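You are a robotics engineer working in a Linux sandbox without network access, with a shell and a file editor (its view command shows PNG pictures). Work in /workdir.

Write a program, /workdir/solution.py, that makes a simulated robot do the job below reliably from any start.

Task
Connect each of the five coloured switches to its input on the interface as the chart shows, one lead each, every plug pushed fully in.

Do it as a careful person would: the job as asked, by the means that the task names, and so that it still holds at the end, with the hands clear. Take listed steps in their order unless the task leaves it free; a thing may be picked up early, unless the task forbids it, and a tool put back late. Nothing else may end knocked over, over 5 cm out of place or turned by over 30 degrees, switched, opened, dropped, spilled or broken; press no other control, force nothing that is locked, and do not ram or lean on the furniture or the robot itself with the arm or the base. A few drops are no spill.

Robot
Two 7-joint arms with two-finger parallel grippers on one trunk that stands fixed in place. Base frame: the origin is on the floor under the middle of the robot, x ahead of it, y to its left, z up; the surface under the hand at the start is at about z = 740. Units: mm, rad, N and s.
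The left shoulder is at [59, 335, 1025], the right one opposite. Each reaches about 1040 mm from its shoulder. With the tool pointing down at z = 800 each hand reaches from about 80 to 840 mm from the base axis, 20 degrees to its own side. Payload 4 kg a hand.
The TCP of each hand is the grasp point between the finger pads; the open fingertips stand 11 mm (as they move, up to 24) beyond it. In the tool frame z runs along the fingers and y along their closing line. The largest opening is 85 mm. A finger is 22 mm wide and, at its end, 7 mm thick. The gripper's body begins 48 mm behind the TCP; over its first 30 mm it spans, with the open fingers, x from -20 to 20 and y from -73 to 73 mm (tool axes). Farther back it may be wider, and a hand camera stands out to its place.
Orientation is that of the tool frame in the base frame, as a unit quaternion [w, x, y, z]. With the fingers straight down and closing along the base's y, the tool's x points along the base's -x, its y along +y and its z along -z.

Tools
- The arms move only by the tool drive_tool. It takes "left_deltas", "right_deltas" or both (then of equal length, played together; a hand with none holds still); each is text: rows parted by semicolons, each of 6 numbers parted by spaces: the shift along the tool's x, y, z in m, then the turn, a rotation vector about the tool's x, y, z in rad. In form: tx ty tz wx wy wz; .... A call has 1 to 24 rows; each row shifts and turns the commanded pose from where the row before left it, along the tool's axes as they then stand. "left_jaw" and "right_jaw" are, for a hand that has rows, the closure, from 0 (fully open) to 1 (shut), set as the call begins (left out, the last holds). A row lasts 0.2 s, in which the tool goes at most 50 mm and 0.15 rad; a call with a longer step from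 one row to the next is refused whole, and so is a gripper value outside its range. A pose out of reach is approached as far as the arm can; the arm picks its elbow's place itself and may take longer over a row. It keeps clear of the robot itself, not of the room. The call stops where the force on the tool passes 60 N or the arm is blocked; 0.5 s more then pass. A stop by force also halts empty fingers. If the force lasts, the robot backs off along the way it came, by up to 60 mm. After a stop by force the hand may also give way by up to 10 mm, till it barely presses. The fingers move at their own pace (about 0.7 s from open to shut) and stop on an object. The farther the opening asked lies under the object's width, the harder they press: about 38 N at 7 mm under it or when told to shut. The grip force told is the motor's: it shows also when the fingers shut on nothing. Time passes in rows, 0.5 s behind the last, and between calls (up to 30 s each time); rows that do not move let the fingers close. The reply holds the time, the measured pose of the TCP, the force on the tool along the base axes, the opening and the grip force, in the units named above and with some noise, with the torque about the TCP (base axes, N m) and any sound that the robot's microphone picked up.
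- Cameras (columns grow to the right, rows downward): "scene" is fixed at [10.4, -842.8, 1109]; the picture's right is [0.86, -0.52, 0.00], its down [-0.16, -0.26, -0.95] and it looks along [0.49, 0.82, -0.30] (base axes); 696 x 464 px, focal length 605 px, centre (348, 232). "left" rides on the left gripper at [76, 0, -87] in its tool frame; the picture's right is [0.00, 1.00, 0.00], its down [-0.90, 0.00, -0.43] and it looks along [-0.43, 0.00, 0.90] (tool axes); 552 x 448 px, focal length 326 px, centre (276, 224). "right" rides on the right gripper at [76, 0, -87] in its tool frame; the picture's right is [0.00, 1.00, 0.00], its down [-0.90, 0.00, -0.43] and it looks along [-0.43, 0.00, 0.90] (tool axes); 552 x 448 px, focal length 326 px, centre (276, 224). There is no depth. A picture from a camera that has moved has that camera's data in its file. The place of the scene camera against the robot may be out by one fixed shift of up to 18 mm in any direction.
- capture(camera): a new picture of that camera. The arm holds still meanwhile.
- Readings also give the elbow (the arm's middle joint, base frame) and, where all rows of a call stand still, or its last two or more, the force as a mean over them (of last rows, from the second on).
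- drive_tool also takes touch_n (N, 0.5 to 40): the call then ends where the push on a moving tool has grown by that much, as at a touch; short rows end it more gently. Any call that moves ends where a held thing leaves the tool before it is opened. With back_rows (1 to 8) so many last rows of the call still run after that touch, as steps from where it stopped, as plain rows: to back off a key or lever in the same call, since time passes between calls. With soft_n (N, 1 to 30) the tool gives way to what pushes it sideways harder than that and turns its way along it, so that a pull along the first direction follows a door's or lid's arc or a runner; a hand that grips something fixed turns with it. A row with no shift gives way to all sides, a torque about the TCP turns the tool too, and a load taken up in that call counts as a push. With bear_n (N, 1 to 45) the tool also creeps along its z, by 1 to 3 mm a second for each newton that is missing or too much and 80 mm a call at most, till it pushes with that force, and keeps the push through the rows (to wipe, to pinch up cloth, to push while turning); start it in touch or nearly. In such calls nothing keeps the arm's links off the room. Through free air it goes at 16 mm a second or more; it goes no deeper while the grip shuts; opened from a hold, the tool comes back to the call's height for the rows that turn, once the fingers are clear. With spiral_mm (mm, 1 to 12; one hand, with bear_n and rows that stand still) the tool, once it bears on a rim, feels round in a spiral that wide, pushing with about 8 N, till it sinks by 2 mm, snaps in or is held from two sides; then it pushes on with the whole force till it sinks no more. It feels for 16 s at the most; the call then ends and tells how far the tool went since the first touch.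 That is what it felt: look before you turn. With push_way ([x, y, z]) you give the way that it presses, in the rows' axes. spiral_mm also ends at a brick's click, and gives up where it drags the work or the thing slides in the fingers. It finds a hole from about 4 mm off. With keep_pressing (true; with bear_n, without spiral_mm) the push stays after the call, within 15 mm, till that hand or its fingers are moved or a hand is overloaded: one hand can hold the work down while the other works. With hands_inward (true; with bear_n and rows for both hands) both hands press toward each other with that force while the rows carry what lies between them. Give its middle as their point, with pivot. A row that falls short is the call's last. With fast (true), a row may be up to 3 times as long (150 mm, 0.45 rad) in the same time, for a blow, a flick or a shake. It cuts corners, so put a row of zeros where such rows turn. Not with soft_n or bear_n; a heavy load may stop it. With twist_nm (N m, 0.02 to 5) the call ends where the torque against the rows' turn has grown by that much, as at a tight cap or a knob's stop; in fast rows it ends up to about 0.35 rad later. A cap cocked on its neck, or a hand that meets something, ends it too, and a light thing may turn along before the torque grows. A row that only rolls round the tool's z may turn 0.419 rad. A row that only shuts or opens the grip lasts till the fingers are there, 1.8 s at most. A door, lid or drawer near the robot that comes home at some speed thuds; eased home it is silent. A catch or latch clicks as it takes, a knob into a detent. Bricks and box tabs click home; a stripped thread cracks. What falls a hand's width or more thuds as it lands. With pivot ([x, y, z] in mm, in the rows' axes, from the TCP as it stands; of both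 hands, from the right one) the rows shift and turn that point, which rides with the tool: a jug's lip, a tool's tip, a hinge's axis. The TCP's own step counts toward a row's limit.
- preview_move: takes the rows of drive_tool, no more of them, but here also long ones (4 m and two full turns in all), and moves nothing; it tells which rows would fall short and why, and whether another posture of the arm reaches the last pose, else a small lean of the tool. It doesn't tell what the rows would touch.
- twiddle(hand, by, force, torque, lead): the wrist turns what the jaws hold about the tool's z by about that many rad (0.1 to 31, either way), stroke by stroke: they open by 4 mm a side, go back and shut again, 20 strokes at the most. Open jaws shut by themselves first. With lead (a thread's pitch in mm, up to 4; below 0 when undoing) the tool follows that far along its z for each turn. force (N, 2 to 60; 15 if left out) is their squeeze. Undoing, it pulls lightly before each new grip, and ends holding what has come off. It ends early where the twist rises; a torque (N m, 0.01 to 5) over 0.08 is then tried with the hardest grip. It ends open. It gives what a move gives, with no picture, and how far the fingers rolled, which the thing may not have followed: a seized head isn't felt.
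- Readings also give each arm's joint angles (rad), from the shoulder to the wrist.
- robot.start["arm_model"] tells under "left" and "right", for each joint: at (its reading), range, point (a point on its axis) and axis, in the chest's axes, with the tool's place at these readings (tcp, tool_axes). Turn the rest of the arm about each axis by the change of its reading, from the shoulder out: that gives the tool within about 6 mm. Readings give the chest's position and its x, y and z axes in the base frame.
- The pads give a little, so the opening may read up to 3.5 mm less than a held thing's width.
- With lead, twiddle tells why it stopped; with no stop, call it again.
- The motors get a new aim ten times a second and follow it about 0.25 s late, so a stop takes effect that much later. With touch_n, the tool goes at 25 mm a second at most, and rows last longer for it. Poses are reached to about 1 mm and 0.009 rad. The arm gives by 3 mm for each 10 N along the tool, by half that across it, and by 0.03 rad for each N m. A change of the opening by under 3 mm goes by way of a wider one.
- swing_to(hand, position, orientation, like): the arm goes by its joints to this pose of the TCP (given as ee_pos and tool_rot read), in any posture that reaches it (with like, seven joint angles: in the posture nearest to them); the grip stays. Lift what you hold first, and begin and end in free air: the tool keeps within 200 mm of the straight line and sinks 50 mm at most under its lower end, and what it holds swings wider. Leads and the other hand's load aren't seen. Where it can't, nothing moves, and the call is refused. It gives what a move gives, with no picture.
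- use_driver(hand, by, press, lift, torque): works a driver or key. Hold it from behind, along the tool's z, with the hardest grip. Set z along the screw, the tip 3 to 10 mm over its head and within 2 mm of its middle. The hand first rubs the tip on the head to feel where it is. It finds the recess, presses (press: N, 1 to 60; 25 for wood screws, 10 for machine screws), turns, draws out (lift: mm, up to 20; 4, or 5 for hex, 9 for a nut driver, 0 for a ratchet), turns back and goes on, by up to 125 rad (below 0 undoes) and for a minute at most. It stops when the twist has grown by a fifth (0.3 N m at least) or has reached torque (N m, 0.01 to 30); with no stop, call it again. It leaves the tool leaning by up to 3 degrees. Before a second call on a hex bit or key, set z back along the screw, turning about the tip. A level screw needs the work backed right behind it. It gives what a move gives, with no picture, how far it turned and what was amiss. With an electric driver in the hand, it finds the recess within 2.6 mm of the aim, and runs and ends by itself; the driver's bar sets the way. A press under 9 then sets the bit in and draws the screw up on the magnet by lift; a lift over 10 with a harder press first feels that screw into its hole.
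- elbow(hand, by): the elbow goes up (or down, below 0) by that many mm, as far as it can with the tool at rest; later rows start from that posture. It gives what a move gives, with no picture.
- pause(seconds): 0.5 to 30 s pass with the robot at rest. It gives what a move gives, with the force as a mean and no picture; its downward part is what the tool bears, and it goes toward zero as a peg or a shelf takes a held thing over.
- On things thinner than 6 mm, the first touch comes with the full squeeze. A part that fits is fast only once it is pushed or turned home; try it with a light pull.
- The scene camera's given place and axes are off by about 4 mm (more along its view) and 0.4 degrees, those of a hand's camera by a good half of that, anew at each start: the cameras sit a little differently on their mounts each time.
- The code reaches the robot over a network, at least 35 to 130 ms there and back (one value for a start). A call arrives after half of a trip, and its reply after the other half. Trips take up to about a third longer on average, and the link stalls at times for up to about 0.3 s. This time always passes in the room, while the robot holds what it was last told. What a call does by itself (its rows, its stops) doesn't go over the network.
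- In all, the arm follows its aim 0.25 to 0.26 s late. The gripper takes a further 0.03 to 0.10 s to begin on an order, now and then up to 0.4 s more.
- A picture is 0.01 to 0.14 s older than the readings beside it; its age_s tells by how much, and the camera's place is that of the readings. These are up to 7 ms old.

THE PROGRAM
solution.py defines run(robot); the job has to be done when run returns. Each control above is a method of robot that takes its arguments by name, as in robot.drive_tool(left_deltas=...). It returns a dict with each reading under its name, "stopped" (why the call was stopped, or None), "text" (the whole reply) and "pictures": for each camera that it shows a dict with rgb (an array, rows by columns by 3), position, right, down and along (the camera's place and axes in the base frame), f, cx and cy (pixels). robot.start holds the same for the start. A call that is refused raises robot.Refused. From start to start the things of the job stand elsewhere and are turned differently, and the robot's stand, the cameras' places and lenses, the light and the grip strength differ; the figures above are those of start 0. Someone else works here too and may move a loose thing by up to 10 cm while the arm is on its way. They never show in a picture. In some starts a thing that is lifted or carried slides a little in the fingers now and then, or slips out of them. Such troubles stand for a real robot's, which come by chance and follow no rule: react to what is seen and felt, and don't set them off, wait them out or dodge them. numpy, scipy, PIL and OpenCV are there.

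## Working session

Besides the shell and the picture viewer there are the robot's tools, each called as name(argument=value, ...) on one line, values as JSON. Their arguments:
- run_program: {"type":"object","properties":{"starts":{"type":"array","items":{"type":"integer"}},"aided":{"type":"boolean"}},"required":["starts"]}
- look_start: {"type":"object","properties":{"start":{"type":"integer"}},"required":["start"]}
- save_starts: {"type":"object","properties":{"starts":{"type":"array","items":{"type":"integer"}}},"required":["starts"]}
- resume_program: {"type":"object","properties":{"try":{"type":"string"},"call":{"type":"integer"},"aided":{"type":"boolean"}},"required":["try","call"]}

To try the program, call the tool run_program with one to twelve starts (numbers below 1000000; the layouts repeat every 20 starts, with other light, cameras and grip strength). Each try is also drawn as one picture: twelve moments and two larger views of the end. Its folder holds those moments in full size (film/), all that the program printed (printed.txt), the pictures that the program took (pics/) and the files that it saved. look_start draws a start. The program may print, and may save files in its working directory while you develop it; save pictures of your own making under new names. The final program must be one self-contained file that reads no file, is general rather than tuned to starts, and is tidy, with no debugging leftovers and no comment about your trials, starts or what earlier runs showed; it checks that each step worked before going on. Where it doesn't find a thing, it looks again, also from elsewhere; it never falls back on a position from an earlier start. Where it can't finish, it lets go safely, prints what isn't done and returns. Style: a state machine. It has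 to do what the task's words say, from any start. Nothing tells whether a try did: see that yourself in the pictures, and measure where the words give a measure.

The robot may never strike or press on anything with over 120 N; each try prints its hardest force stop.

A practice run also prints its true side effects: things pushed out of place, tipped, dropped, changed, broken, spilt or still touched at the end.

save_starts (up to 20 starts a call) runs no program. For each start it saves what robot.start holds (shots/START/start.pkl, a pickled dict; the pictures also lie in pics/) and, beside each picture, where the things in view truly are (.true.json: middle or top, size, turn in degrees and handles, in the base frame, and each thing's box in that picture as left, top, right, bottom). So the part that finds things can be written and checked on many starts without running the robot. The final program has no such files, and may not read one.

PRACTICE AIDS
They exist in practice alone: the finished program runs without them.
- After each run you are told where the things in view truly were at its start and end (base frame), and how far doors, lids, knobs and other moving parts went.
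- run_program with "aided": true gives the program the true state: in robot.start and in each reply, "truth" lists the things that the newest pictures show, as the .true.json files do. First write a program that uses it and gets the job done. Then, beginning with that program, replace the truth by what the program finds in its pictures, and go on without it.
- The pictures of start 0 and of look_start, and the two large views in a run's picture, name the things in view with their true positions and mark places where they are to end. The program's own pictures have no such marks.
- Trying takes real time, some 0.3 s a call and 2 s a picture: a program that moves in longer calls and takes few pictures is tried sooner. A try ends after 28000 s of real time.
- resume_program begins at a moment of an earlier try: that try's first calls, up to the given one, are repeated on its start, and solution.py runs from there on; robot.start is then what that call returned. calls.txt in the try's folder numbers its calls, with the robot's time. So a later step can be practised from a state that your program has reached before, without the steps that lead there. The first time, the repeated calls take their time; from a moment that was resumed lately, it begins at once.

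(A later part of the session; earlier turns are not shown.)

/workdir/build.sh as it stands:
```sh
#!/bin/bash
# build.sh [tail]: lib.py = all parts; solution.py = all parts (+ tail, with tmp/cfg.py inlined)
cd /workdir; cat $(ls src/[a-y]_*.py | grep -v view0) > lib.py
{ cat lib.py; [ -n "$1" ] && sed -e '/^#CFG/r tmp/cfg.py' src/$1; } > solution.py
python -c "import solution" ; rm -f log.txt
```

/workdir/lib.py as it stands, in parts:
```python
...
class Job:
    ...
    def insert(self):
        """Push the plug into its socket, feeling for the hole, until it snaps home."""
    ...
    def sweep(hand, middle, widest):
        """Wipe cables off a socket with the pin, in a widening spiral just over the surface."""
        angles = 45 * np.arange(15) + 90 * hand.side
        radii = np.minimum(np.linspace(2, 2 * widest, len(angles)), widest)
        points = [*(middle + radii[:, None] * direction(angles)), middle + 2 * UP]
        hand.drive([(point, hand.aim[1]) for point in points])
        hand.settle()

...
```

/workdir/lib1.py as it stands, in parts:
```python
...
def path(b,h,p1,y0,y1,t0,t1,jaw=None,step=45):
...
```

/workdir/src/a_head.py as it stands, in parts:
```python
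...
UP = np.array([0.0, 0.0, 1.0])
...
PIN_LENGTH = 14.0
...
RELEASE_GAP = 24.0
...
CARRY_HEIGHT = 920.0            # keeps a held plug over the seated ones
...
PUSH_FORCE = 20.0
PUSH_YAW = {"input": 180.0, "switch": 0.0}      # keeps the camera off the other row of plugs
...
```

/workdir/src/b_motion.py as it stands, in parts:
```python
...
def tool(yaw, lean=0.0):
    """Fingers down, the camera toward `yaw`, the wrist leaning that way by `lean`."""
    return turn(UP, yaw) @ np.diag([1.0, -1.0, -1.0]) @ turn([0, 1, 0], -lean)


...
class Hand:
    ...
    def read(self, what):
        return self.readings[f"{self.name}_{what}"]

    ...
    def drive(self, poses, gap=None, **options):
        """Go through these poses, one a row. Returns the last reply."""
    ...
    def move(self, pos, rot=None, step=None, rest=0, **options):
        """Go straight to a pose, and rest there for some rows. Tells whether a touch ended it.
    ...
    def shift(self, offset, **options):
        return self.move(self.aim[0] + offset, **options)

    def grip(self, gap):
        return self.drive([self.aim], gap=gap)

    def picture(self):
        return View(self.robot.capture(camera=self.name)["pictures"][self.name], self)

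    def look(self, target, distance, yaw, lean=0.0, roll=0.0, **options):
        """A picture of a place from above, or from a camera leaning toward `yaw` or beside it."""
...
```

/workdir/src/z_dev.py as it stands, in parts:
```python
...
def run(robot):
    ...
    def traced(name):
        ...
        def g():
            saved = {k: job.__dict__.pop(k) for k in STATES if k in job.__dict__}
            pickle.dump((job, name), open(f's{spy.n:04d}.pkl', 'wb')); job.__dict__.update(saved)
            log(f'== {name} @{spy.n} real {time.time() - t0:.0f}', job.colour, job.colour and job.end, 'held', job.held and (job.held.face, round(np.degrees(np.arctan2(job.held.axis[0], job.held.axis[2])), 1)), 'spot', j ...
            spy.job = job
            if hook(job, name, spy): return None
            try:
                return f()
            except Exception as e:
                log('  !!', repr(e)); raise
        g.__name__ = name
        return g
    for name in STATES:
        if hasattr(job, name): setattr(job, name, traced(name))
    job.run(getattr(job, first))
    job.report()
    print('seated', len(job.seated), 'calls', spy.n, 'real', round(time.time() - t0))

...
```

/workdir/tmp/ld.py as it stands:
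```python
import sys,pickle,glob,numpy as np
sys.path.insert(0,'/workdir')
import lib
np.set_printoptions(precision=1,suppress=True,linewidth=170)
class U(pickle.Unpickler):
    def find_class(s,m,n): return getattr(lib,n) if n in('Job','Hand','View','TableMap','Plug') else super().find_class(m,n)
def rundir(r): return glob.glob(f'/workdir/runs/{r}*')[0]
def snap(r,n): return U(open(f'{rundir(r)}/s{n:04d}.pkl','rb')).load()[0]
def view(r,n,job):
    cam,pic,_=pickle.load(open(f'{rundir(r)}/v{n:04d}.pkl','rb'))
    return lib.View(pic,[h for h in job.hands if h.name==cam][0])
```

```bash
cd /workdir && sed -n '/== measure @338/,/== choose_lead @360/p;/== insert @393/,/== put_down @414/p;/== insert @450/,/== unplug @500/p' runs/015_start37/log.txt | sed -E 's/ q \[[^]]*\]//; s/stopped in row ([0-9]+) \([a-z]+ hand\)//; s/; the commanded pose.*\[.the/ [the/' | cut -c1-220; cat tmp/vv.py
```

```text
== measure @338 real 1361 red input held (array([ 0.5,  0. , 37.4]), np.float64(1.1)) spot [ 393.2 -440.   746. ]
  [339] t595 l [ 379.3 -203.4  946.4] F [0.6 0.5 0.2] gap 12.3 34   
  [340] t596 r [ 376.8 -305.8  913.8] F [-0.6  0.4  0.3] gap 35.2 0   
  [341] capture right
  fit [ 378.3 -228.6  921.1] yaw -91 rise -45.1 moved [-0.3  1.2  1.2] turned 0.9 c [0.71]
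  [342] t598 r [ 433.3 -462.7 1017.3] F [ 0.3 -0.1  0.8] gap 35.2 0   
== insert @342 real 1382 red input held (array([ 0.7, -0. , 35.5]), np.float64(0.3)) spot [ 393.2 -440.   746. ]
  [343] t600 l [ 414.4 -201.4  920. ] F [-0.1 -0.2  0.2] gap 12.3 34   
  [344] t601 l [ 415.  -201.6  829.1] F [-0.2 -0.5  0.4] gap 12.3 34   
  [345] t606 l [ 413.2 -200.5  826.6] F [-1.1 -0.7 -0.5] gap 12.3 33   
  push face-socket [0.5 0.7 0.1] True [' [-0.1, -0.1, -6.0]']
  [346] t610 l [ 414.4 -200.4  809.9] F [ 1.3 -1.   0.5] gap 12.3 34 {'bear_n': 20.0} : it sank and bears again, or is held from two sides [the left tool went since the first touch: [-0.1, -0.1, -6.0]', 'heard: snap']
  [347] t611 l [ 414.1 -199.7  809.2] F [-1.5  0.2  0.7] gap 24.3 0   
  [348] t613 l [ 413.4 -200.7  966.8] F [ 0.  -0.1 -0.1] gap 24.3 0   ['heard: pop']
  [349] t616 l [ 436.2  209.4 1018.4] F [ 0.5 -0.5  0.4] gap 24.3 0   ['heard: thud']
== find_other_end @349 real 1444 red switch held (array([ 0.7, -0. , 35.5]), np.float64(0.3)) spot [ 393.2 -440.   746. ]
  [350] t617 r [ 396.  -466.6  985.2] F [-1.  -0.2  0.4] gap 35.2 0   
  [351] capture right
  [352] t620 r [ 346.8 -278.   982.6] F [ 0.8  0.  -0.2] gap 35.2 0   
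  [353] capture right
  [354] t623 r [ 412.6 -519.9  977.9] F [1.  0.  0.8] gap 35.2 0   
  [355] capture right
== unplug @355 real 1460 red switch held (array([ 0.7, -0. , 35.5]), np.float64(0.3)) spot [ 393.2 -440.   746. ]
  [356] t626 l [ 446.8  279.3 1018.9] F [ 0.2  0.3 -0.2] gap 24.3 0   
  [357] t628 r [ 409.5 -202.1  968.9] F [ 0.   0.1 -0.2] gap 35.2 0   
  [358] t630 r [ 414.6 -200.6  843.4] F [0.3 0.1 1.3] gap 35.2 0   
  [359] t632 r [ 413.8 -200.9  807.5] F [-0.2  0.2  0.7] gap 35.2 0 {'touch_n': 8}  
  [360] t633 r [ 413.7 -200.9  807.6] F [-0.5  0.5 -0.1] gap 0.1 25   
== put_down @360 real 1472 red input held (array([ 0. ,  0. , 34.3]), np.float64(0.0)) spot [ 393.2 -440.   746. ]
== choose_lead @360 real 1472 red input held (array([ 0. ,  0. , 34.3]), np.float64(0.0)) spot [ 393.2 -440.   746. ]
== insert @393 real 1614 red input held (array([ 1.1, -0. , 37.9]), np.float64(-0.1)) spot [323.2 110.  746. ]
  [394] t691 r [ 417.1 -200.   920. ] F [-0.1  0.  -0.7] gap 11.6 34   
  [395] t693 r [ 416.1 -198.7  830.7] F [ 0.   0.3 -0.5] gap 11.6 34   
  [396] t697 r [ 413.2 -203.2  829.6] F [ 0.2  0.5 -0.6] gap 11.6 34   
  [397] t698 r [ 414.1 -200.7  829.2] F [-0.6 -0.5  0. ] gap 11.6 34   
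  push face-socket [ 0.5  1.3 -0.1] True [': [0.2, -0.2, -5.7]']
  [398] t703 r [ 415.2 -200.2  812.2] F [0.4 1.  0.4] gap 11.6 34 {'bear_n': 20.0} : it sank and bears again, or is held from two sides [the right tool went since the first touch: [0.2, -0.2, -5.7]', 'heard: snap']
  [399] t704 r [ 415.2 -200.2  812.2] F [ 0.6  0.  -0.2] gap 24.7 0   
  [400] t705 r [ 413.3 -199.9  970.2] F [ 0.7 -0.6 -0.6] gap 24.7 0   
  [401] t707 r [ 432.8 -450.5 1021.4] F [0.2 0.  0.3] gap 24.7 0   
== find_other_end @401 real 1666 red switch held (array([ 1.1, -0. , 37.9]), np.float64(-0.1)) spot [323.2 110.  746. ]
  [402] t709 l [334.8 137.8 984.7] F [ 0.3 -0.4 -1.4] gap 35.6 0   
  [403] capture left
  [404] t712 l [343.2  38.5 980. ] F [ 0.2 -0.1  1.2] gap 35.6 0   
  [405] capture left
  [406] t714 l [418.5 279.7 982.8] F [-0.1 -1.5  0.1] gap 35.6 0   
  [407] capture left
== unplug @407 real 1680 red switch held (array([ 1.1, -0. , 37.9]), np.float64(-0.1)) spot [323.2 110.  746. ]
  [408] t717 l [ 446.1  278.6 1020.8] F [ 0.9 -0.5 -0.2] gap 35.6 0   
  [409] t720 r [ 416.8 -199.5  966.2] F [ 0.6  0.2 -0.5] gap 34.6 0   
  [410] t722 r [ 412.7 -203.1  844.3] F [ 0.1  0.3 -0.7] gap 34.6 0   
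  [411] t722 r [ 412.7 -201.2  843.3] F [ 0.5 -0.2 -0.1] gap 34.6 0   
  [412] t724 r [ 413.9 -200.1  808.4] F [ 0.  -0.1  0.1] gap 34.6 0 {'touch_n': 8}  
  [413] t725 r [ 414.1 -201.   809.1] F [ 0.3 -3.5  1.9] gap 11.4 34   
  [414] t727 r [ 414.9 -200.9  848.7] F [ 0.3 -0.1 -0.3] gap 12.2 34   ['heard: pop']
== put_down @414 real 1700 red input held (array([ 0. ,  0. , 34.3]), np.float64(0.0)) spot [323.2 110.  746. ]
== insert @450 real 1861 red input held (array([ 0.4, -0. , 36.6]), np.float64(0.6)) spot [ 433.2 -390.   746. ]
  [451] t793 l [ 413.9 -202.   922. ] F [ 0.5 -0.4 -0.6] gap 11.5 34   
  [452] t795 l [ 414.3 -200.3  827.6] F [-0.3  0.5 -0.1] gap 11.5 34   
  [453] t798 l [ 412.9 -200.6  827.9] F [ 0.7  1.1 -0.5] gap 11.5 34   
  push face-socket [ 0.8  1.1 -0.3] True ['h: [0.1, 0.0, -5.8]']
  [454] t803 l [ 414.2 -200.   810.7] F [-0.6  0.1  0. ] gap 11.5 34 {'bear_n': 20.0} : it sank and bears again, or is held from two sides [the left tool went since the first touch: [0.1, 0.0, -5.8]', 'heard: snap']
  [455] t804 l [ 414.  -200.2  810.3] F [-0.7 -0.6 -1.1] gap 24.4 0   
  [456] t806 l [ 412.5 -200.4  969.7] F [-1.  -0.7 -0.3] gap 24.9 0   ['heard: pop']
  [457] t809 l [ 435.3  212.9 1022.5] F [0.2 0.7 0.4] gap 24.9 0   
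== find_other_end @457 real 1912 red switch held (array([ 0.4, -0. , 36.6]), np.float64(0.6)) spot [ 433.2 -390.   746. ]
  [458] t810 r [ 430.2 -421.3  988.2] F [-0.7  1.2 -0.4] gap 35.7 0   
  [459] capture right
  [460] t813 r [ 341.6 -276.4  978.6] F [ 0.5 -0.3  0.5] gap 35.7 0   
  [461] capture right
== pick @461 real 1922 red switch held (array([ 0.4, -0. , 36.6]), np.float64(0.6)) spot [ 433.2 -390.   746. ]
  [462] t818 r [ 309.9 -158.9  898.7] F [0.7 0.5 0. ] gap 26.4 0   
  [463] capture right
  [464] t822 r [ 309.5 -222.5  841. ] F [-0.6  0.4  0.3] gap 26.4 0   
  [465] capture right
  fit [ 310.5 -226.2  744.7] yaw 43 rise -0.2 moved [ 0.4 -0.2 -1.3] turned 0.3 c [0.49, 0.42]
  [466] t824 r [ 311.6 -224.5  771.1] F [ 0.8 -1.1 -0.1] gap 26.4 0   
  [467] t825 r [ 310.9 -225.8  773.7] F [-0.4 -0.6  0. ] gap 26.4 0   
  [468] t826 r [ 312.5 -226.7  763.8] F [-1.5  0.5  0.3] gap 26.4 1 {'touch_n': 3} : the force on the tool changed by as much as was asked; the commanded pose now l 
  [469] t827 r [ 311.7 -227.5  764. ] F [ 0.4 -0.3  1. ] gap 26.4 0   
  [470] t828 r [ 312.6 -226.5  764.8] F [ 1.1  0.2 -0.2] gap 12.2 34   
  [471] t830 r [ 312.2 -226.9  921.3] F [0.8 0.2 0.6] gap 12.2 34   
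  [472] t830 r [ 312.2 -226.3  919.7] F [ 0.7  0.1 -0.3] gap 12.2 34   
== hand_over @472 real 1951 red switch held (array([ 1.3,  0. , 19. ]), np.float64(-89.8)) spot [ 433.2 -390.   746. ]
  [473] t835 r [ 379.6 -245.7  933.1] F [-0.3  0.3 -0.1] gap 12.2 34   
  [474] t838 l [ 379.6 -159.7  996.7] F [-0.7 -0.3  0.2] gap 34.8 0   
  [475] t839 l [ 381.3 -203.1  946.6] F [ 0.4 -0.3  0.3] gap 34.8 0   
  [476] t840 l [ 380.1 -204.5  947.8] F [-0.2  0.4 -0.1] gap 34.8 0   
  [477] t841 l [ 379.7 -204.5  946.8] F [-5.   0.5  0.9] gap 12.2 34   
  [478] t842 r [ 377.8 -244.4  933.7] F [-0.3  0.1  0.3] gap 35.3 0   
  [479] t843 r [ 380.5 -279.4  969.3] F [ 0.4 -1.  -0.4] gap 35.3 0   
== measure @479 real 1985 red switch held (array([ 0.2, -0. , 37.6]), np.float64(-0.2)) spot [ 433.2 -390.   746. ]
  [480] t846 l [ 379.5 -201.5  947.5] F [ 0.5  0.1 -0.5] gap 12.2 34   
  [481] t848 r [ 376.4 -305.8  914.1] F [-0.4 -0.1  0.4] gap 35.3 0   
  [482] capture right
  fit [ 381.3 -228.2  920.9] yaw -87 rise -44.9 moved [ 1.6 -0.1 -0.1] turned 1.9 c [0.75]
  [483] t850 r [ 431.3 -449.  1018.9] F [-0.2  0.8  0.6] gap 35.3 0   
== insert @483 real 2011 red switch held (array([ 1.4, -0. , 37.6]), np.float64(1.7)) spot [ 433.2 -390.   746. ]
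  [484] t853 l [507.4  54.8 918.8] F [-0.6 -0.9 -1.4] gap 12.2 34   
  [485] t854 l [506.2  53.8 819.2] F [1.  2.3 0.2] gap 12.2 34   
  [486] t858 l [508.   52.7 815.9] F [-0.9  0.1  0.3] gap 12.2 35   
  [487] t860 l [507.5  52.3 818.9] F [-0.4 -0.2 -0.5] gap 12.2 34   
  push face-socket [ -1.2 -13.3  -2. ] False ['-1.2, -11.6, -15.3]']
  [488] t876 l [505.7  40.2 799.6] F [-0.5  0.3  1.6] gap 2.0 34 {'bear_n': 20.0} : it sank and bears again, or is held from two sides [the left tool went since the first touch: [-1.2, -11.6, -15.3]']
  !! Trouble('the plug did not go home')
== recover @488 real 2171 red switch held (array([ 1.4, -0. , 37.6]), np.float64(1.7)) spot [ 433.2 -390.   746. ]
  [489] t877 l [505.6  40.2 798.6] F [-0.2 -0.1 -0.1] gap 25.9 0   
  [490] t878 l [505.8  41.2 858.8] F [-0.5  0.1 -0.4] gap 25.9 0   
  [491] t880 l [507.2  42.1 897.6] F [ 0.2 -0.7  0.2] gap 25.9 0   
  [492] t882 l [ 431.7  209.1 1019.5] F [-0.4  0.   0.9] gap 25.9 0   
  [493] t883 r [ 431.6 -448.1 1077.8] F [-0.3  0.4 -1.2] gap 35.3 0   
  [494] t884 r [ 430.7 -449.  1018.7] F [1.1 1.1 0.3] gap 35.3 0   
== find_other_end @494 real 2187 red switch held (array([ 1.4, -0. , 37.6]), np.float64(1.7)) spot [ 433.2 -390.   746. ]
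  [495] t885 r [ 429.3 -418.   988. ] F [ 0.2 -0.6  0. ] gap 35.3 0   
  [496] capture right
  [497] t887 r [ 339.6 -279.5  981.7] F [-0.6  0.9  0. ] gap 35.3 0   
  [498] capture right
  [499] t891 r [ 413.6 -522.6  978.3] F [0.3 0.8 0.7] gap 35.3 0   
  [500] capture right
== unplug @500 real 2201 red switch held (array([ 1.4, -0. , 37.6]), np.float64(1.7)) spot [ 433.2 -390.   746. ]
# vv.py run cols scale n...   montage of captured views
import sys,pickle,glob,numpy as np,cv2
from PIL import Image
run,cols,sc=sys.argv[1],int(sys.argv[2]),float(sys.argv[3])
ims=[]
for n in sys.argv[4:]:
    r=run
    if ':' in n: r,n=n.split(':')
    f=glob.glob(f'/workdir/runs/{r}*/v{int(n):04d}.pkl')[0]; cam,p,t=pickle.load(open(f,'rb')); im=np.array(p['rgb'],np.uint8)
    im=cv2.resize(im[60:360,60:430],(552,448),interpolation=cv2.INTER_CUBIC) if cam=='scene' else im
    im=np.ascontiguousarray((255*(im/255.)**0.75).astype(np.uint8)); cv2.putText(im,f'{r} {n}',(5,440),0,.6,(255,255,0),2)
    ims.append(cv2.resize(im,None,fx=sc,fy=sc,interpolation=cv2.INTER_AREA if sc<1 else cv2.INTER_CUBIC))
ims+=[ims[0]*0]*(-len(ims)%cols)
Image.fromarray(np.vstack([np.hstack(ims[i:i+cols]) for i in range(0,len(ims),cols)])).save('/workdir/tmp/v.png')
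```

View /workdir/runs/015_start37/film.png

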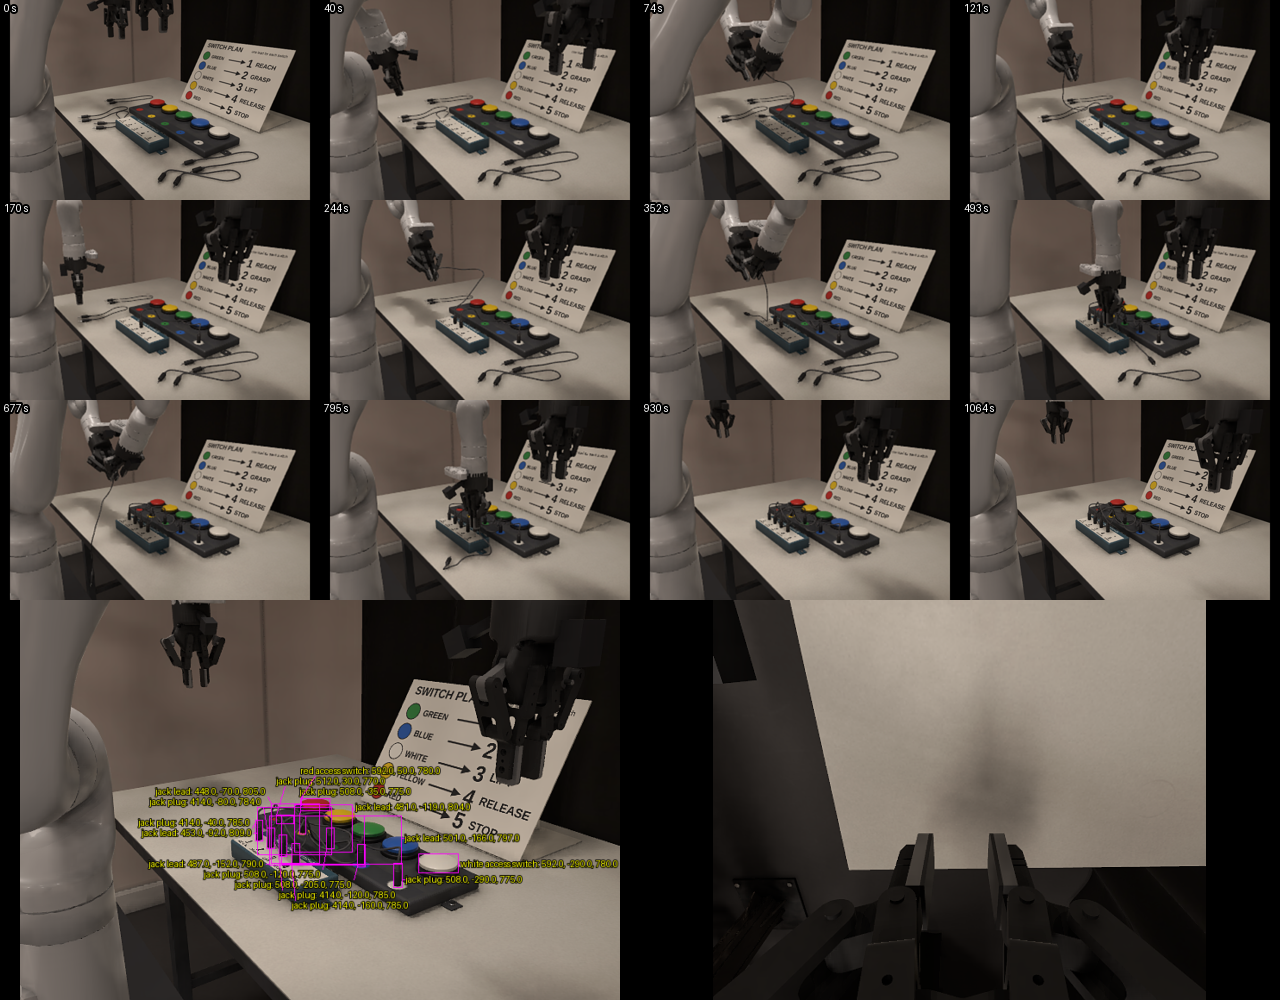

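```bash
cd /workdir && python - <<'E'
import sys; sys.path.insert(0,'/workdir/tmp')
from ld import *
for r in ('015_start22','015_start37'):
    j=snap(r,19); print(r,j.inputs[1],j.inputs[5],j.switches['red'],j.switches['white'],[np.round(h.mount_error,2).tolist() for h in j.hands])
E
grep -n capture runs/015_start22/log.txt | tail -8 | cut -c1-40; sed -n '/== insert @394/,/== find_other_end @413/p;/== insert @75/,/== recover @80/p' runs/015_start22/log.txt | sed -E 's/ q \[[^]]*\]//; s/stopped in row ([0-9]+) \([a-z]+ hand\)//; s/; the commanded pose.*\[.the/ [the/' | cut -c1-220; python tmp/vv.py 015_start22 2 1.3 445 447 414 74
```

```text
015_start22 [413.6  59.5 774.9] [ 413.8 -100.5  774.9] [507.4 149.9 764.4] [ 508.2 -190.5  764.4] [[0.93, -1.14, -3.07, 0.19, -0.16, 0.24], [-0.43, 2.35, 3.13, 0.16, 0.07, 0.05]]
015_start37 [412.9 -38.9 774.4] [ 413.5 -201.   774.4] [507.8  52.6 764.1] [ 509.1 -291.7  764.1] [[-0.54, 1.19, 0.96, 0.07, -0.27, -0.06], [-1.23, -1.73, -10.78, 0.1, 0.1, -0.17]]
506:  [393] capture right
523:  [404] capture right
538:  [415] capture right
541:  [417] capture right
543:  [419] capture right
562:  [435] capture right
578:  [446] capture left
580:  [448] capture left
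== insert @75 real 271 white switch held (array([-0.6, -0. , 40.1]), np.float64(-10.1)) spot [413.7 229.5 746. ]
  [76] t138 r [ 501.8 -190.9  919.9] F [-0.6  1.1 -0.1] gap 11.6 43   
  [77] t140 r [ 501.1 -190.5  821.4] F [-0.4 -0.9  0. ] gap 11.6 43   
  [78] t144 r [ 501.2 -191.1  819.6] F [ 0.2 -0.3 -0.4] gap 11.6 43   
  [79] t144 r [ 501.8 -190.1  820.8] F [ 0.4 -0.7  0. ] gap 11.6 43   
  push face-socket [-2.2  0.2 -6.7] False ['[-2.3, -0.3, -21.4]']
  [80] t162 r [ 500.1 -190.4  797.3] F [0.3 0.9 0.8] gap 11.6 42 {'bear_n': 20.0} : it sank and bears again, or is held from two sides [the right tool went since the first touch: [-2.3, -0.3, -21.4]']
  !! Trouble('the plug did not go home')
== recover @80 real 354 white switch held (array([-0.6, -0. , 40.1]), np.float64(-10.1)) spot [413.7 229.5 746. ]
== insert @394 real 1643 red input held (array([ 0.4,  0. , 38.1]), np.float64(0.3)) spot [ 413.7 -340.5  746. ]
  [395] t718 l [414.8 -99.8 920.2] F [-0.6  0.6 -0.2] gap 12.0 43   
  [396] t719 l [ 413.6 -101.5  831.4] F [-0.8 -0.3 -0.3] gap 12.0 43   
  [397] t723 l [ 413.7 -100.   830.2] F [-0.6  0.6  0.5] gap 12.0 42   
  push face-socket [-0.3  0.3  1.3] False [' [-1.0, -0.5, -3.5]']
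  [398] t741 l [ 413.1 -100.5  814.3] F [5.9 2.9 7. ] gap 12.0 43 {'bear_n': 20.0}  ['the left tool went since the first touch: [-1.0, -0.5, -3.5]']
  !! Trouble('the plug did not go home')
== recover @398 real 1714 red input held (array([ 0.4,  0. , 38.1]), np.float64(0.3)) spot [ 413.7 -340.5  746. ]
  [399] t742 r [ 448.  -360.  1079.4] F [-0.2  0.   0.3] gap 35.3 0   
  [400] t743 r [ 448.6 -350.4 1019.8] F [-0.2 -0.1 -0.6] gap 35.3 0   
  [401] t745 l [ 409.7 -101.1  915.8] F [ 0.5 -0.2 -0.9] gap 12.0 42   
== measure @401 real 1723 red input held (array([ 0.4,  0. , 38.1]), np.float64(0.3)) spot [ 413.7 -340.5  746. ]
  [402] t747 l [ 376.8 -103.7  945.2] F [ 0.2 -0.4 -0.2] gap 12.0 43   
  [403] t750 r [ 378.  -206.7  914. ] F [-0.2 -0.1  0.5] gap 35.3 0   
  [404] capture right
  fit [ 377.4 -130.4  918.4] yaw -86 rise -45.0 moved [1.2 0.2 0.2] turned 3.7 c [0.74]
  [405] t752 r [ 448.4 -361.5 1019.8] F [-1.1 -0.5  0. ] gap 35.3 0   
== insert @405 real 1742 red input held (array([-0.7, -0. , 37.6]), np.float64(-3.4)) spot [ 413.7 -340.5  746. ]
  [406] t754 l [ 415.1 -100.7  919.7] F [ 0.5  0.2 -0.3] gap 12.0 42   
  [407] t755 l [ 414.6 -100.8  829.6] F [0.8 0.6 0.3] gap 12.0 43   
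  [408] t759 l [ 414.  -100.8  829. ] F [ 0.   0.3 -0.1] gap 12.0 43   
  [409] t760 l [ 415.9 -100.8  829.3] F [0.7 0.2 0.7] gap 12.0 42   
  push face-socket [0.2 0.2 1.6] True [': [0.5, -0.5, -3.2]']
  [410] t765 l [ 415.9 -100.8  814.1] F [-0.5  0.4  1.8] gap 12.0 43 {'bear_n': 20.0} : it sank and bears again, or is held from two sides [the left tool went since the first touch: [0.5, -0.5, -3.2]', 'heard: snap']
  [411] t766 l [ 415.8 -100.6  812.9] F [ 0.   0.8 -0.5] gap 24.4 0   
  [412] t768 l [415.  -99.5 969.8] F [-0.1 -0.1 -0.3] gap 24.4 0   
  [413] t770 l [ 445.6  309.5 1019.6] F [ 0.6 -0.6 -0.9] gap 24.4 0   
== find_other_end @413 real 1795 red switch held (array([-0.7, -0. , 37.6]), np.float64(-3.4)) spot [ 413.7 -340.5  746. ]Traceback (most recent call last):
  File "/workdir/tmp/vv.py", line 9, in <module>
    f=glob.glob(f'/workdir/runs/{r}*/v{int(n):04d}.pkl')[0]; cam,p,t=pickle.load(open(f,'rb')); im=np.array(p['rgb'],np.uint8)
      ~~~~~~~~~~~~~~~~~~~~~~~~~~~~~~~~~~~~~~~~~~~~~~~~~~^^^
IndexError: list index out of range
```

```bash
cd /workdir && python tmp/vv.py 015_start22 3 1.0 446 448 415 74 404 86
```

```text
(no output)
```

View /workdir/tmp/v.png

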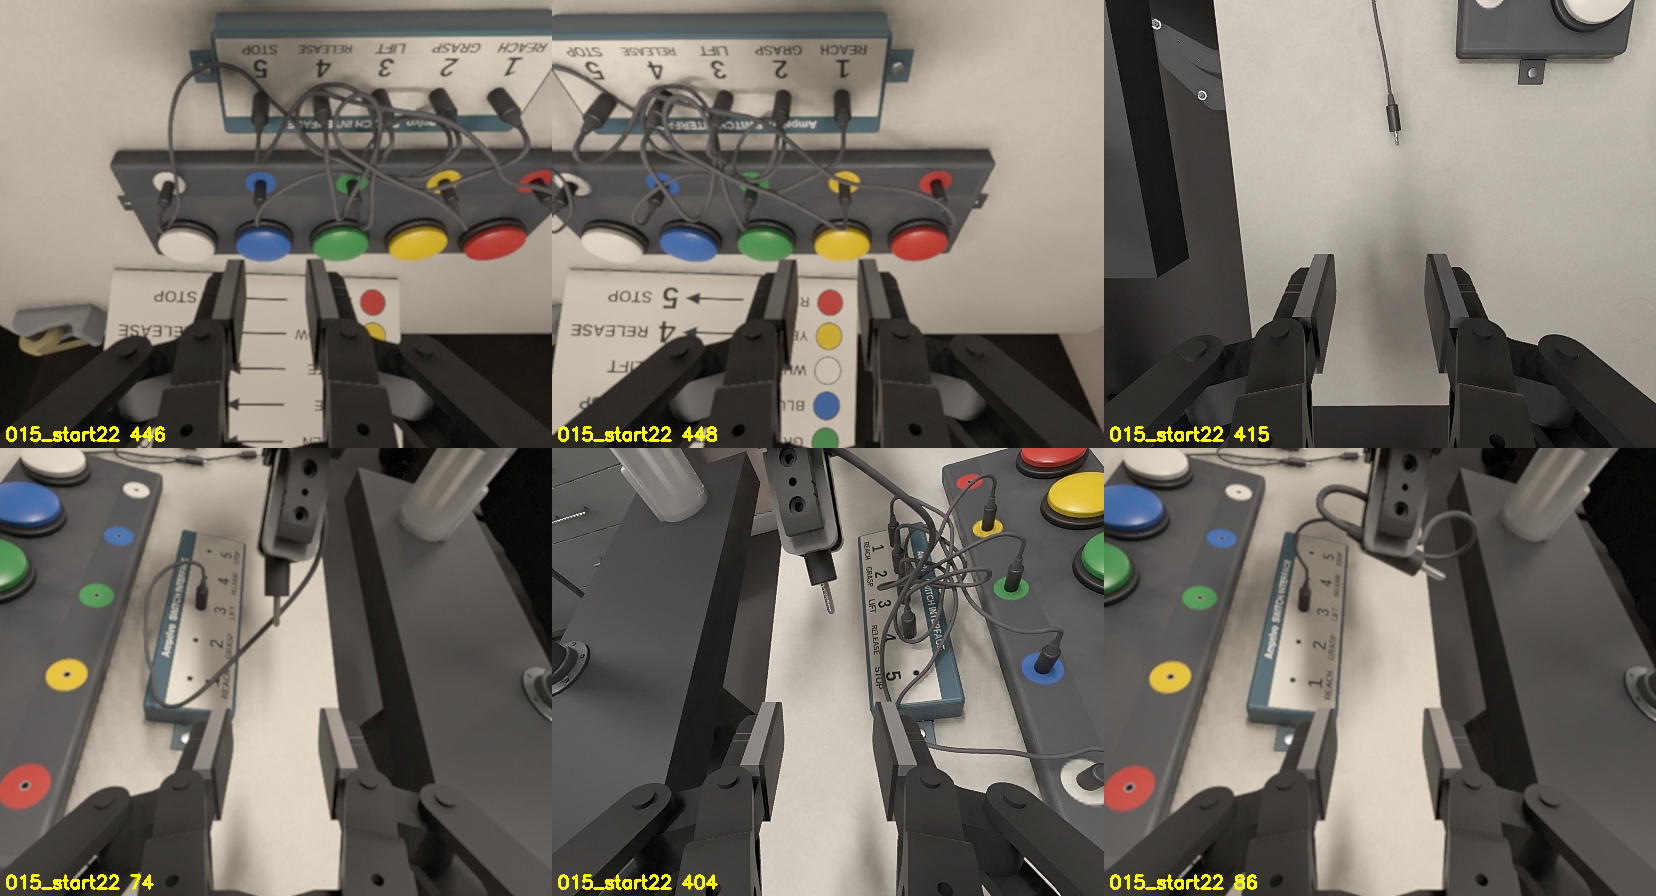

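```bash
cd /workdir && python tmp/vv.py 015_start37 3 1.0 341 449 272 351 458 460
```

```text
Traceback (most recent call last):
  File "/workdir/tmp/vv.py", line 9, in <module>
    f=glob.glob(f'/workdir/runs/{r}*/v{int(n):04d}.pkl')[0]; cam,p,t=pickle.load(open(f,'rb')); im=np.array(p['rgb'],np.uint8)
      ~~~~~~~~~~~~~~~~~~~~~~~~~~~~~~~~~~~~~~~~~~~~~~~~~~^^^
IndexError: list index out of range
```

View /workdir/tmp/v.png

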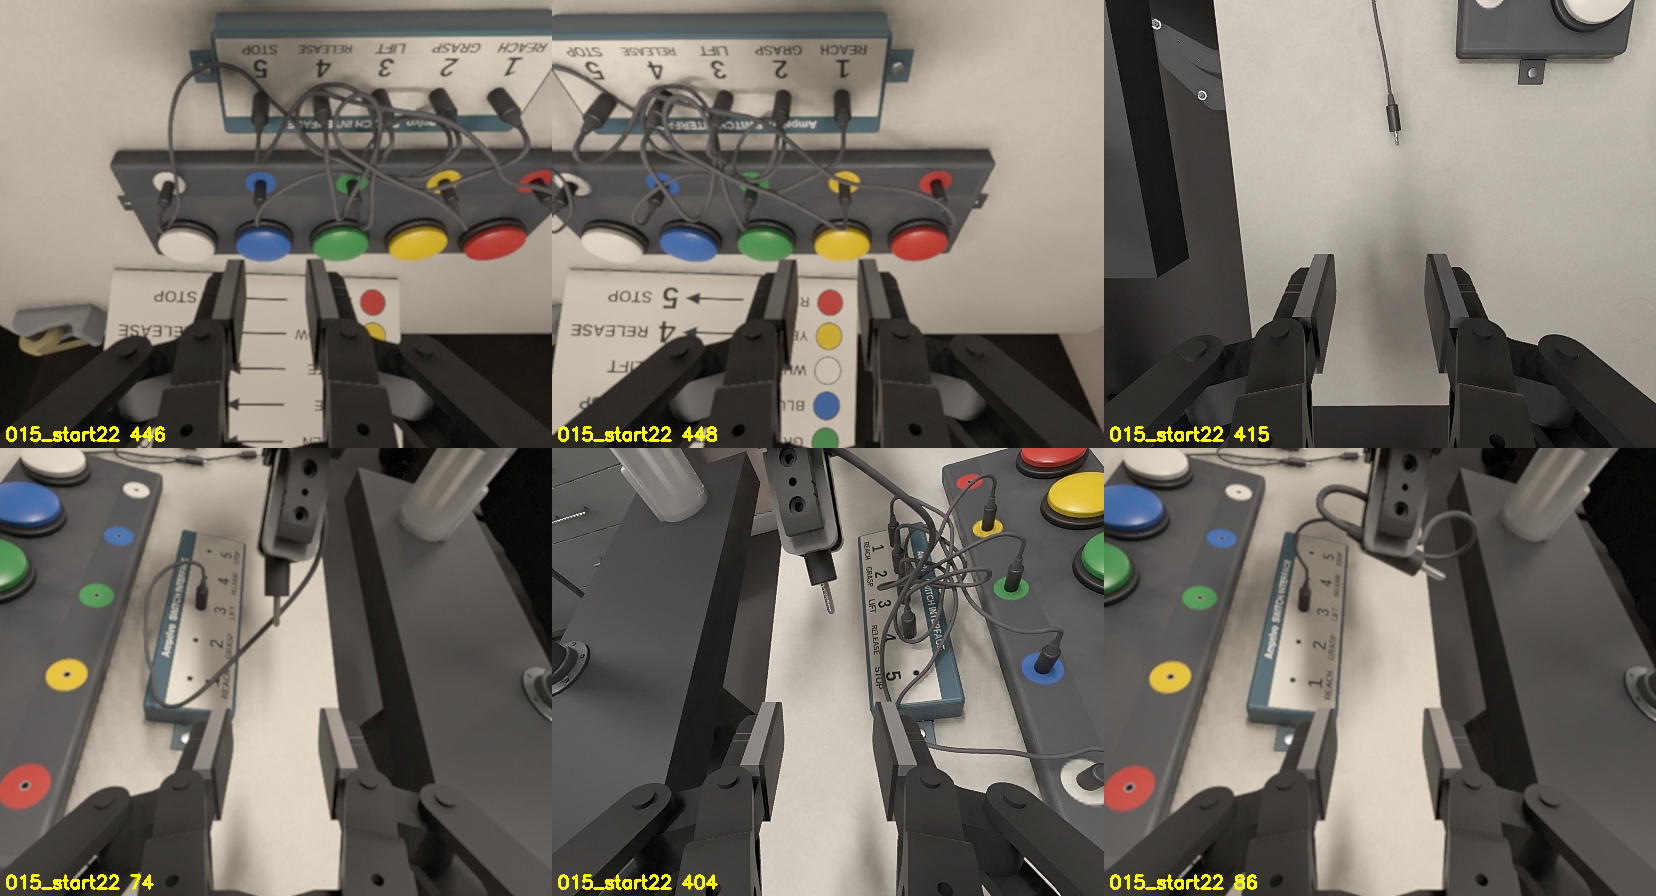

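```bash
cd /workdir && ls runs/015_start37/ | grep -E "v0(27|34|44|45|46)"; python tmp/vv.py 015_start37 3 1.0 341 449 271 351 459 461 || python tmp/vv.py 015_start37 3 1.0 341 449 272 351 459 461
```

```text
v0272.pkl
v0341.pkl
v0449.pkl
v0459.pkl
v0461.pkl
v0463.pkl
v0465.pklTraceback (most recent call last):
  File "/workdir/tmp/vv.py", line 9, in <module>
    f=glob.glob(f'/workdir/runs/{r}*/v{int(n):04d}.pkl')[0]; cam,p,t=pickle.load(open(f,'rb')); im=np.array(p['rgb'],np.uint8)
      ~~~~~~~~~~~~~~~~~~~~~~~~~~~~~~~~~~~~~~~~~~~~~~~~~~^^^
IndexError: list index out of range
```

View /workdir/tmp/v.png

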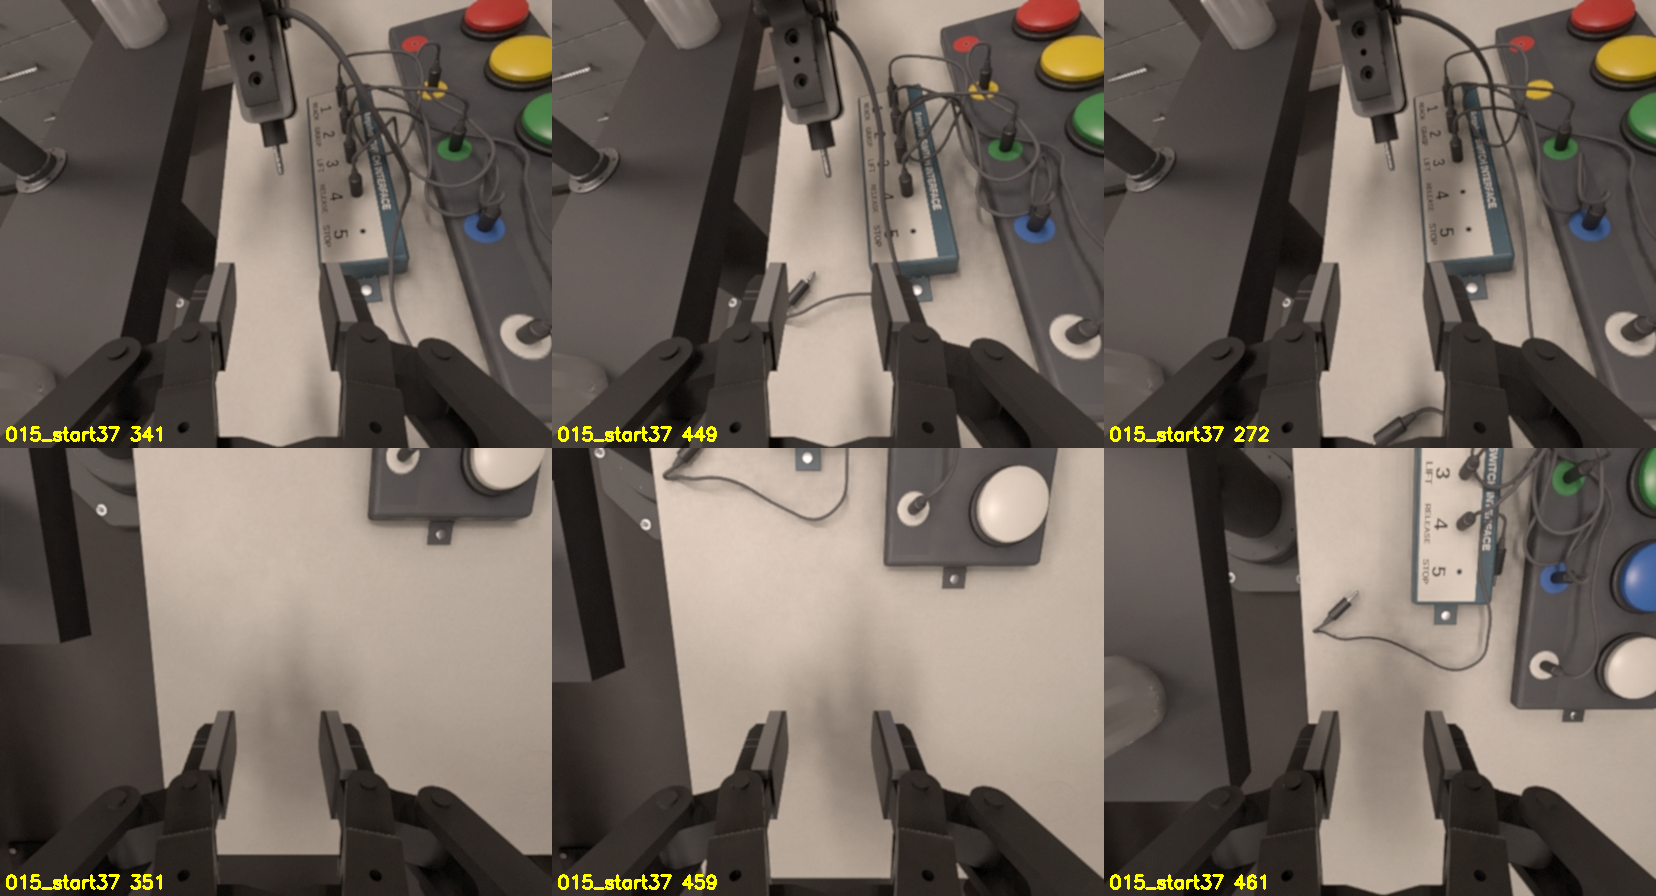

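```bash
cd /workdir && python - <<'E'
p='src/z_dev.py'; s=open(p).read()
s=s.replace("    job.run(getattr(job, first))\n","    spy.job = job\n    exp(job, spy) if 'exp' in globals() else job.run(getattr(job, first))\n")
open(p,'w').write(s)
E
cat > tmp/cfg.py <<'E'
RESUME=('015_start37',342)
def hook(job,name,spy): return False
def exp(job, spy):
    hand, socket, eye = job.taker, job.socket(job.colour, job.end), job.giver
    rot = tool(PUSH_YAW[job.end], np.degrees(np.arctan2(job.held.axis[0], job.held.axis[2])))
    home = socket - rot @ job.held.face
    hand.move([*home[:2], CARRY_HEIGHT], rot, step=35)
    hand.move(home + (PIN_LENGTH + 4) * UP, step=25)
    job.sweep(hand, home + (PIN_LENGTH + 1) * UP, 15)
    hand.drive([hand.aim] * 2, bear_n=PUSH_FORCE, spiral_mm=4, push_way=list(job.held.axis))
    spy.capture(camera='left')
    eye.look(socket + 70 * UP, 210, 125, -55, 0); 
    hand.grip(RELEASE_GAP)
    eye.picture(); spy.capture(camera='left')
    for k in range(6):
        hand.shift(25 * UP, step=25)
        eye.picture(); spy.capture(camera='left')
E
./build.sh z_dev.py
```

```text
(no output)
```

resume_program(try="015_start37", call=342)

```text
start 37: the program ran to its end; ended at 631 s after 30 calls; force stops 0; side effects: none; picture: runs/016_start37/film.png
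truly, at the start (base frame, mm): jack lead middle [595.0, 237.0, 742.0]; jack plug middle [482.0, 276.0, 746.0], turned 70.0 degrees; jack plug middle [476.0, 236.0, 746.0], turned 45.0 degrees; jack lead middle [424.0, 139.0, 742.0]; jack plug middle [317.0, 147.0, 746.0], turned 61.0 degrees; jack plug middle [306.0, 108.0, 746.0], turned 57.0 degrees; jack lead middle [424.0, 61.0, 742.0]; jack plug middle [343.0, 51.0, 746.0], turned 43.0 degrees; jack plug middle [324.0, 16.0, 746.0], turned 37.0 degrees; jack lead middle [543.0, -382.0, 742.0]; jack plug middle [431.0, -335.0, 746.0], turned 74.0 degrees; jack plug middle [426.0, -374.0, 746.0], turned 68.0 degrees; jack lead middle [436.0, -398.0, 742.0]; jack plug middle [334.0, -350.0, 746.0], turned 101.0 degrees; jack plug middle [354.0, -384.0, 746.0], turned 83.0 degrees; red access switch middle [592.0, 50.0, 780.0], slid to -0.0 (shut 0.0, open 3.0)
truly, at the end (base frame, mm): jack lead middle [460.0, -90.0, 798.0]; jack plug middle [508.0, -120.0, 775.0], turned 167.0 degrees; jack plug middle [414.0, -40.0, 785.0], turned 178.0 degrees; jack lead middle [490.0, -139.0, 788.0]; jack plug middle [483.0, -175.0, 775.0], turned -14.0 degrees; jack plug middle [414.0, -80.0, 785.0], turned 178.0 degrees; jack lead middle [505.0, -169.0, 798.0]; jack plug middle [414.0, -120.0, 785.0], turned 178.0 degrees; jack plug middle [508.0, -290.0, 775.0], turned 136.0 degrees; jack lead middle [484.0, -105.0, 802.0]; jack plug middle [414.0, -160.0, 785.0], turned 178.0 degrees; jack plug middle [508.0, -35.0, 775.0], turned 131.0 degrees; jack lead middle [440.0, -256.0, 774.0]; jack plug middle [378.0, -201.0, 786.0], turned -139.0 degrees; jack plug middle [428.0, -386.0, 746.0], turned 130.0 degrees;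 white access switch middle [592.0, -290.0, 780.0], slid to -0.0 (shut 0.0, open 3.0)
truly, parts that move: red access switch slides from 0 (shut) to 3 (open) mm: -0 at the start, -0 to -0 on the way, -0 at the end; blue access switch slides from 0 (shut) to 3 (open) mm: -0 at the start, -0 to -0 on the way, -0 at the end; yellow access switch slides from 0 (shut) to 3 (open) mm: -0 at the start, -0 to -0 on the way, -0 at the end; green access switch slides from 0 (shut) to 3 (open) mm: -0 at the start, -0 to -0 on the way, -0 at the end; white access switch slides from 0 (shut) to 3 (open) mm: -0 at the start, -0 to -0 on the way, -0 at the end
not done: the red lead's input plug is not in; the red lead's switch plug is not in
seated 8 calls 372 real 125
```

```bash
cd /workdir; sed -E 's/ q \[[^]]*\]//; s/stopped in row ([0-9]+) \([a-z]+ hand\)//; s/; the commanded pose.*\[.the/ [the/' runs/016*/log.txt | cut -c1-200
```

```text
  [343] t595 l [ 411.9 -203.6  910.9] F [-0.1 -0.5  0.7] gap 1.8 34   
  [344] t596 l [ 413.7 -199.5  918.6] F [ 0.5 -0.4 -0.2] gap 1.8 34   
  [345] t597 l [ 415.2 -198.8  827.3] F [0.2 0.2 1.2] gap 1.8 34   
  [346] t601 l [ 413.8 -200.9  829.1] F [ 0.8 -0.1  0.1] gap 1.8 34   
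  [347] t602 l [ 413.6 -200.9  827.7] F [ 0.2  0.4 -0.3] gap 1.8 34   
  push face-socket [  0.1  -0.2 -11.8] False ['ch: [0.6, 0.4, 0.0]']
  [348] t621 l [ 414.2 -201.   798. ] F [-2.6 -1.   7.9] gap 1.8 34 {'bear_n': 20.0}  ['the left tool went since the first touch: [0.6, 0.4, 0.0]']
  [349] capture left
  [350] t623 r [ 483.8 -301.2  862.7] F [0.6 0.1 0.4] gap 34.8 0   
  [351] capture right
  [352] t624 l [ 414.2 -201.2  797.9] F [ 1.1 -0.3  0.2] gap 23.7 0   
  [353] capture right
  [354] capture left
  [355] t626 l [ 416.7 -199.2  817.5] F [ 0.4 -0.1 -0.2] gap 23.7 0   
  [356] capture right
  [357] capture left
  [358] t627 l [ 415.6 -199.2  846.1] F [ 1.  -0.6  0.4] gap 23.7 0   
  [359] capture right
  [360] capture left
  [361] t628 l [ 413.  -200.   870.1] F [0.  0.7 0. ] gap 23.7 0   
  [362] capture right
  [363] capture left
  [364] t629 l [ 412.9 -199.7  896.9] F [-0.1 -0.9  0.1] gap 23.7 0   
  [365] capture right
  [366] capture left
  [367] t630 l [ 414.4 -201.2  922.1] F [-0.1 -1.   0.6] gap 23.7 0   
  [368] capture right
  [369] capture left
  [370] t631 l [ 414.9 -201.1  947.5] F [0.1 1.7 0.5] gap 23.7 0   
  [371] capture right
  [372] capture left
```

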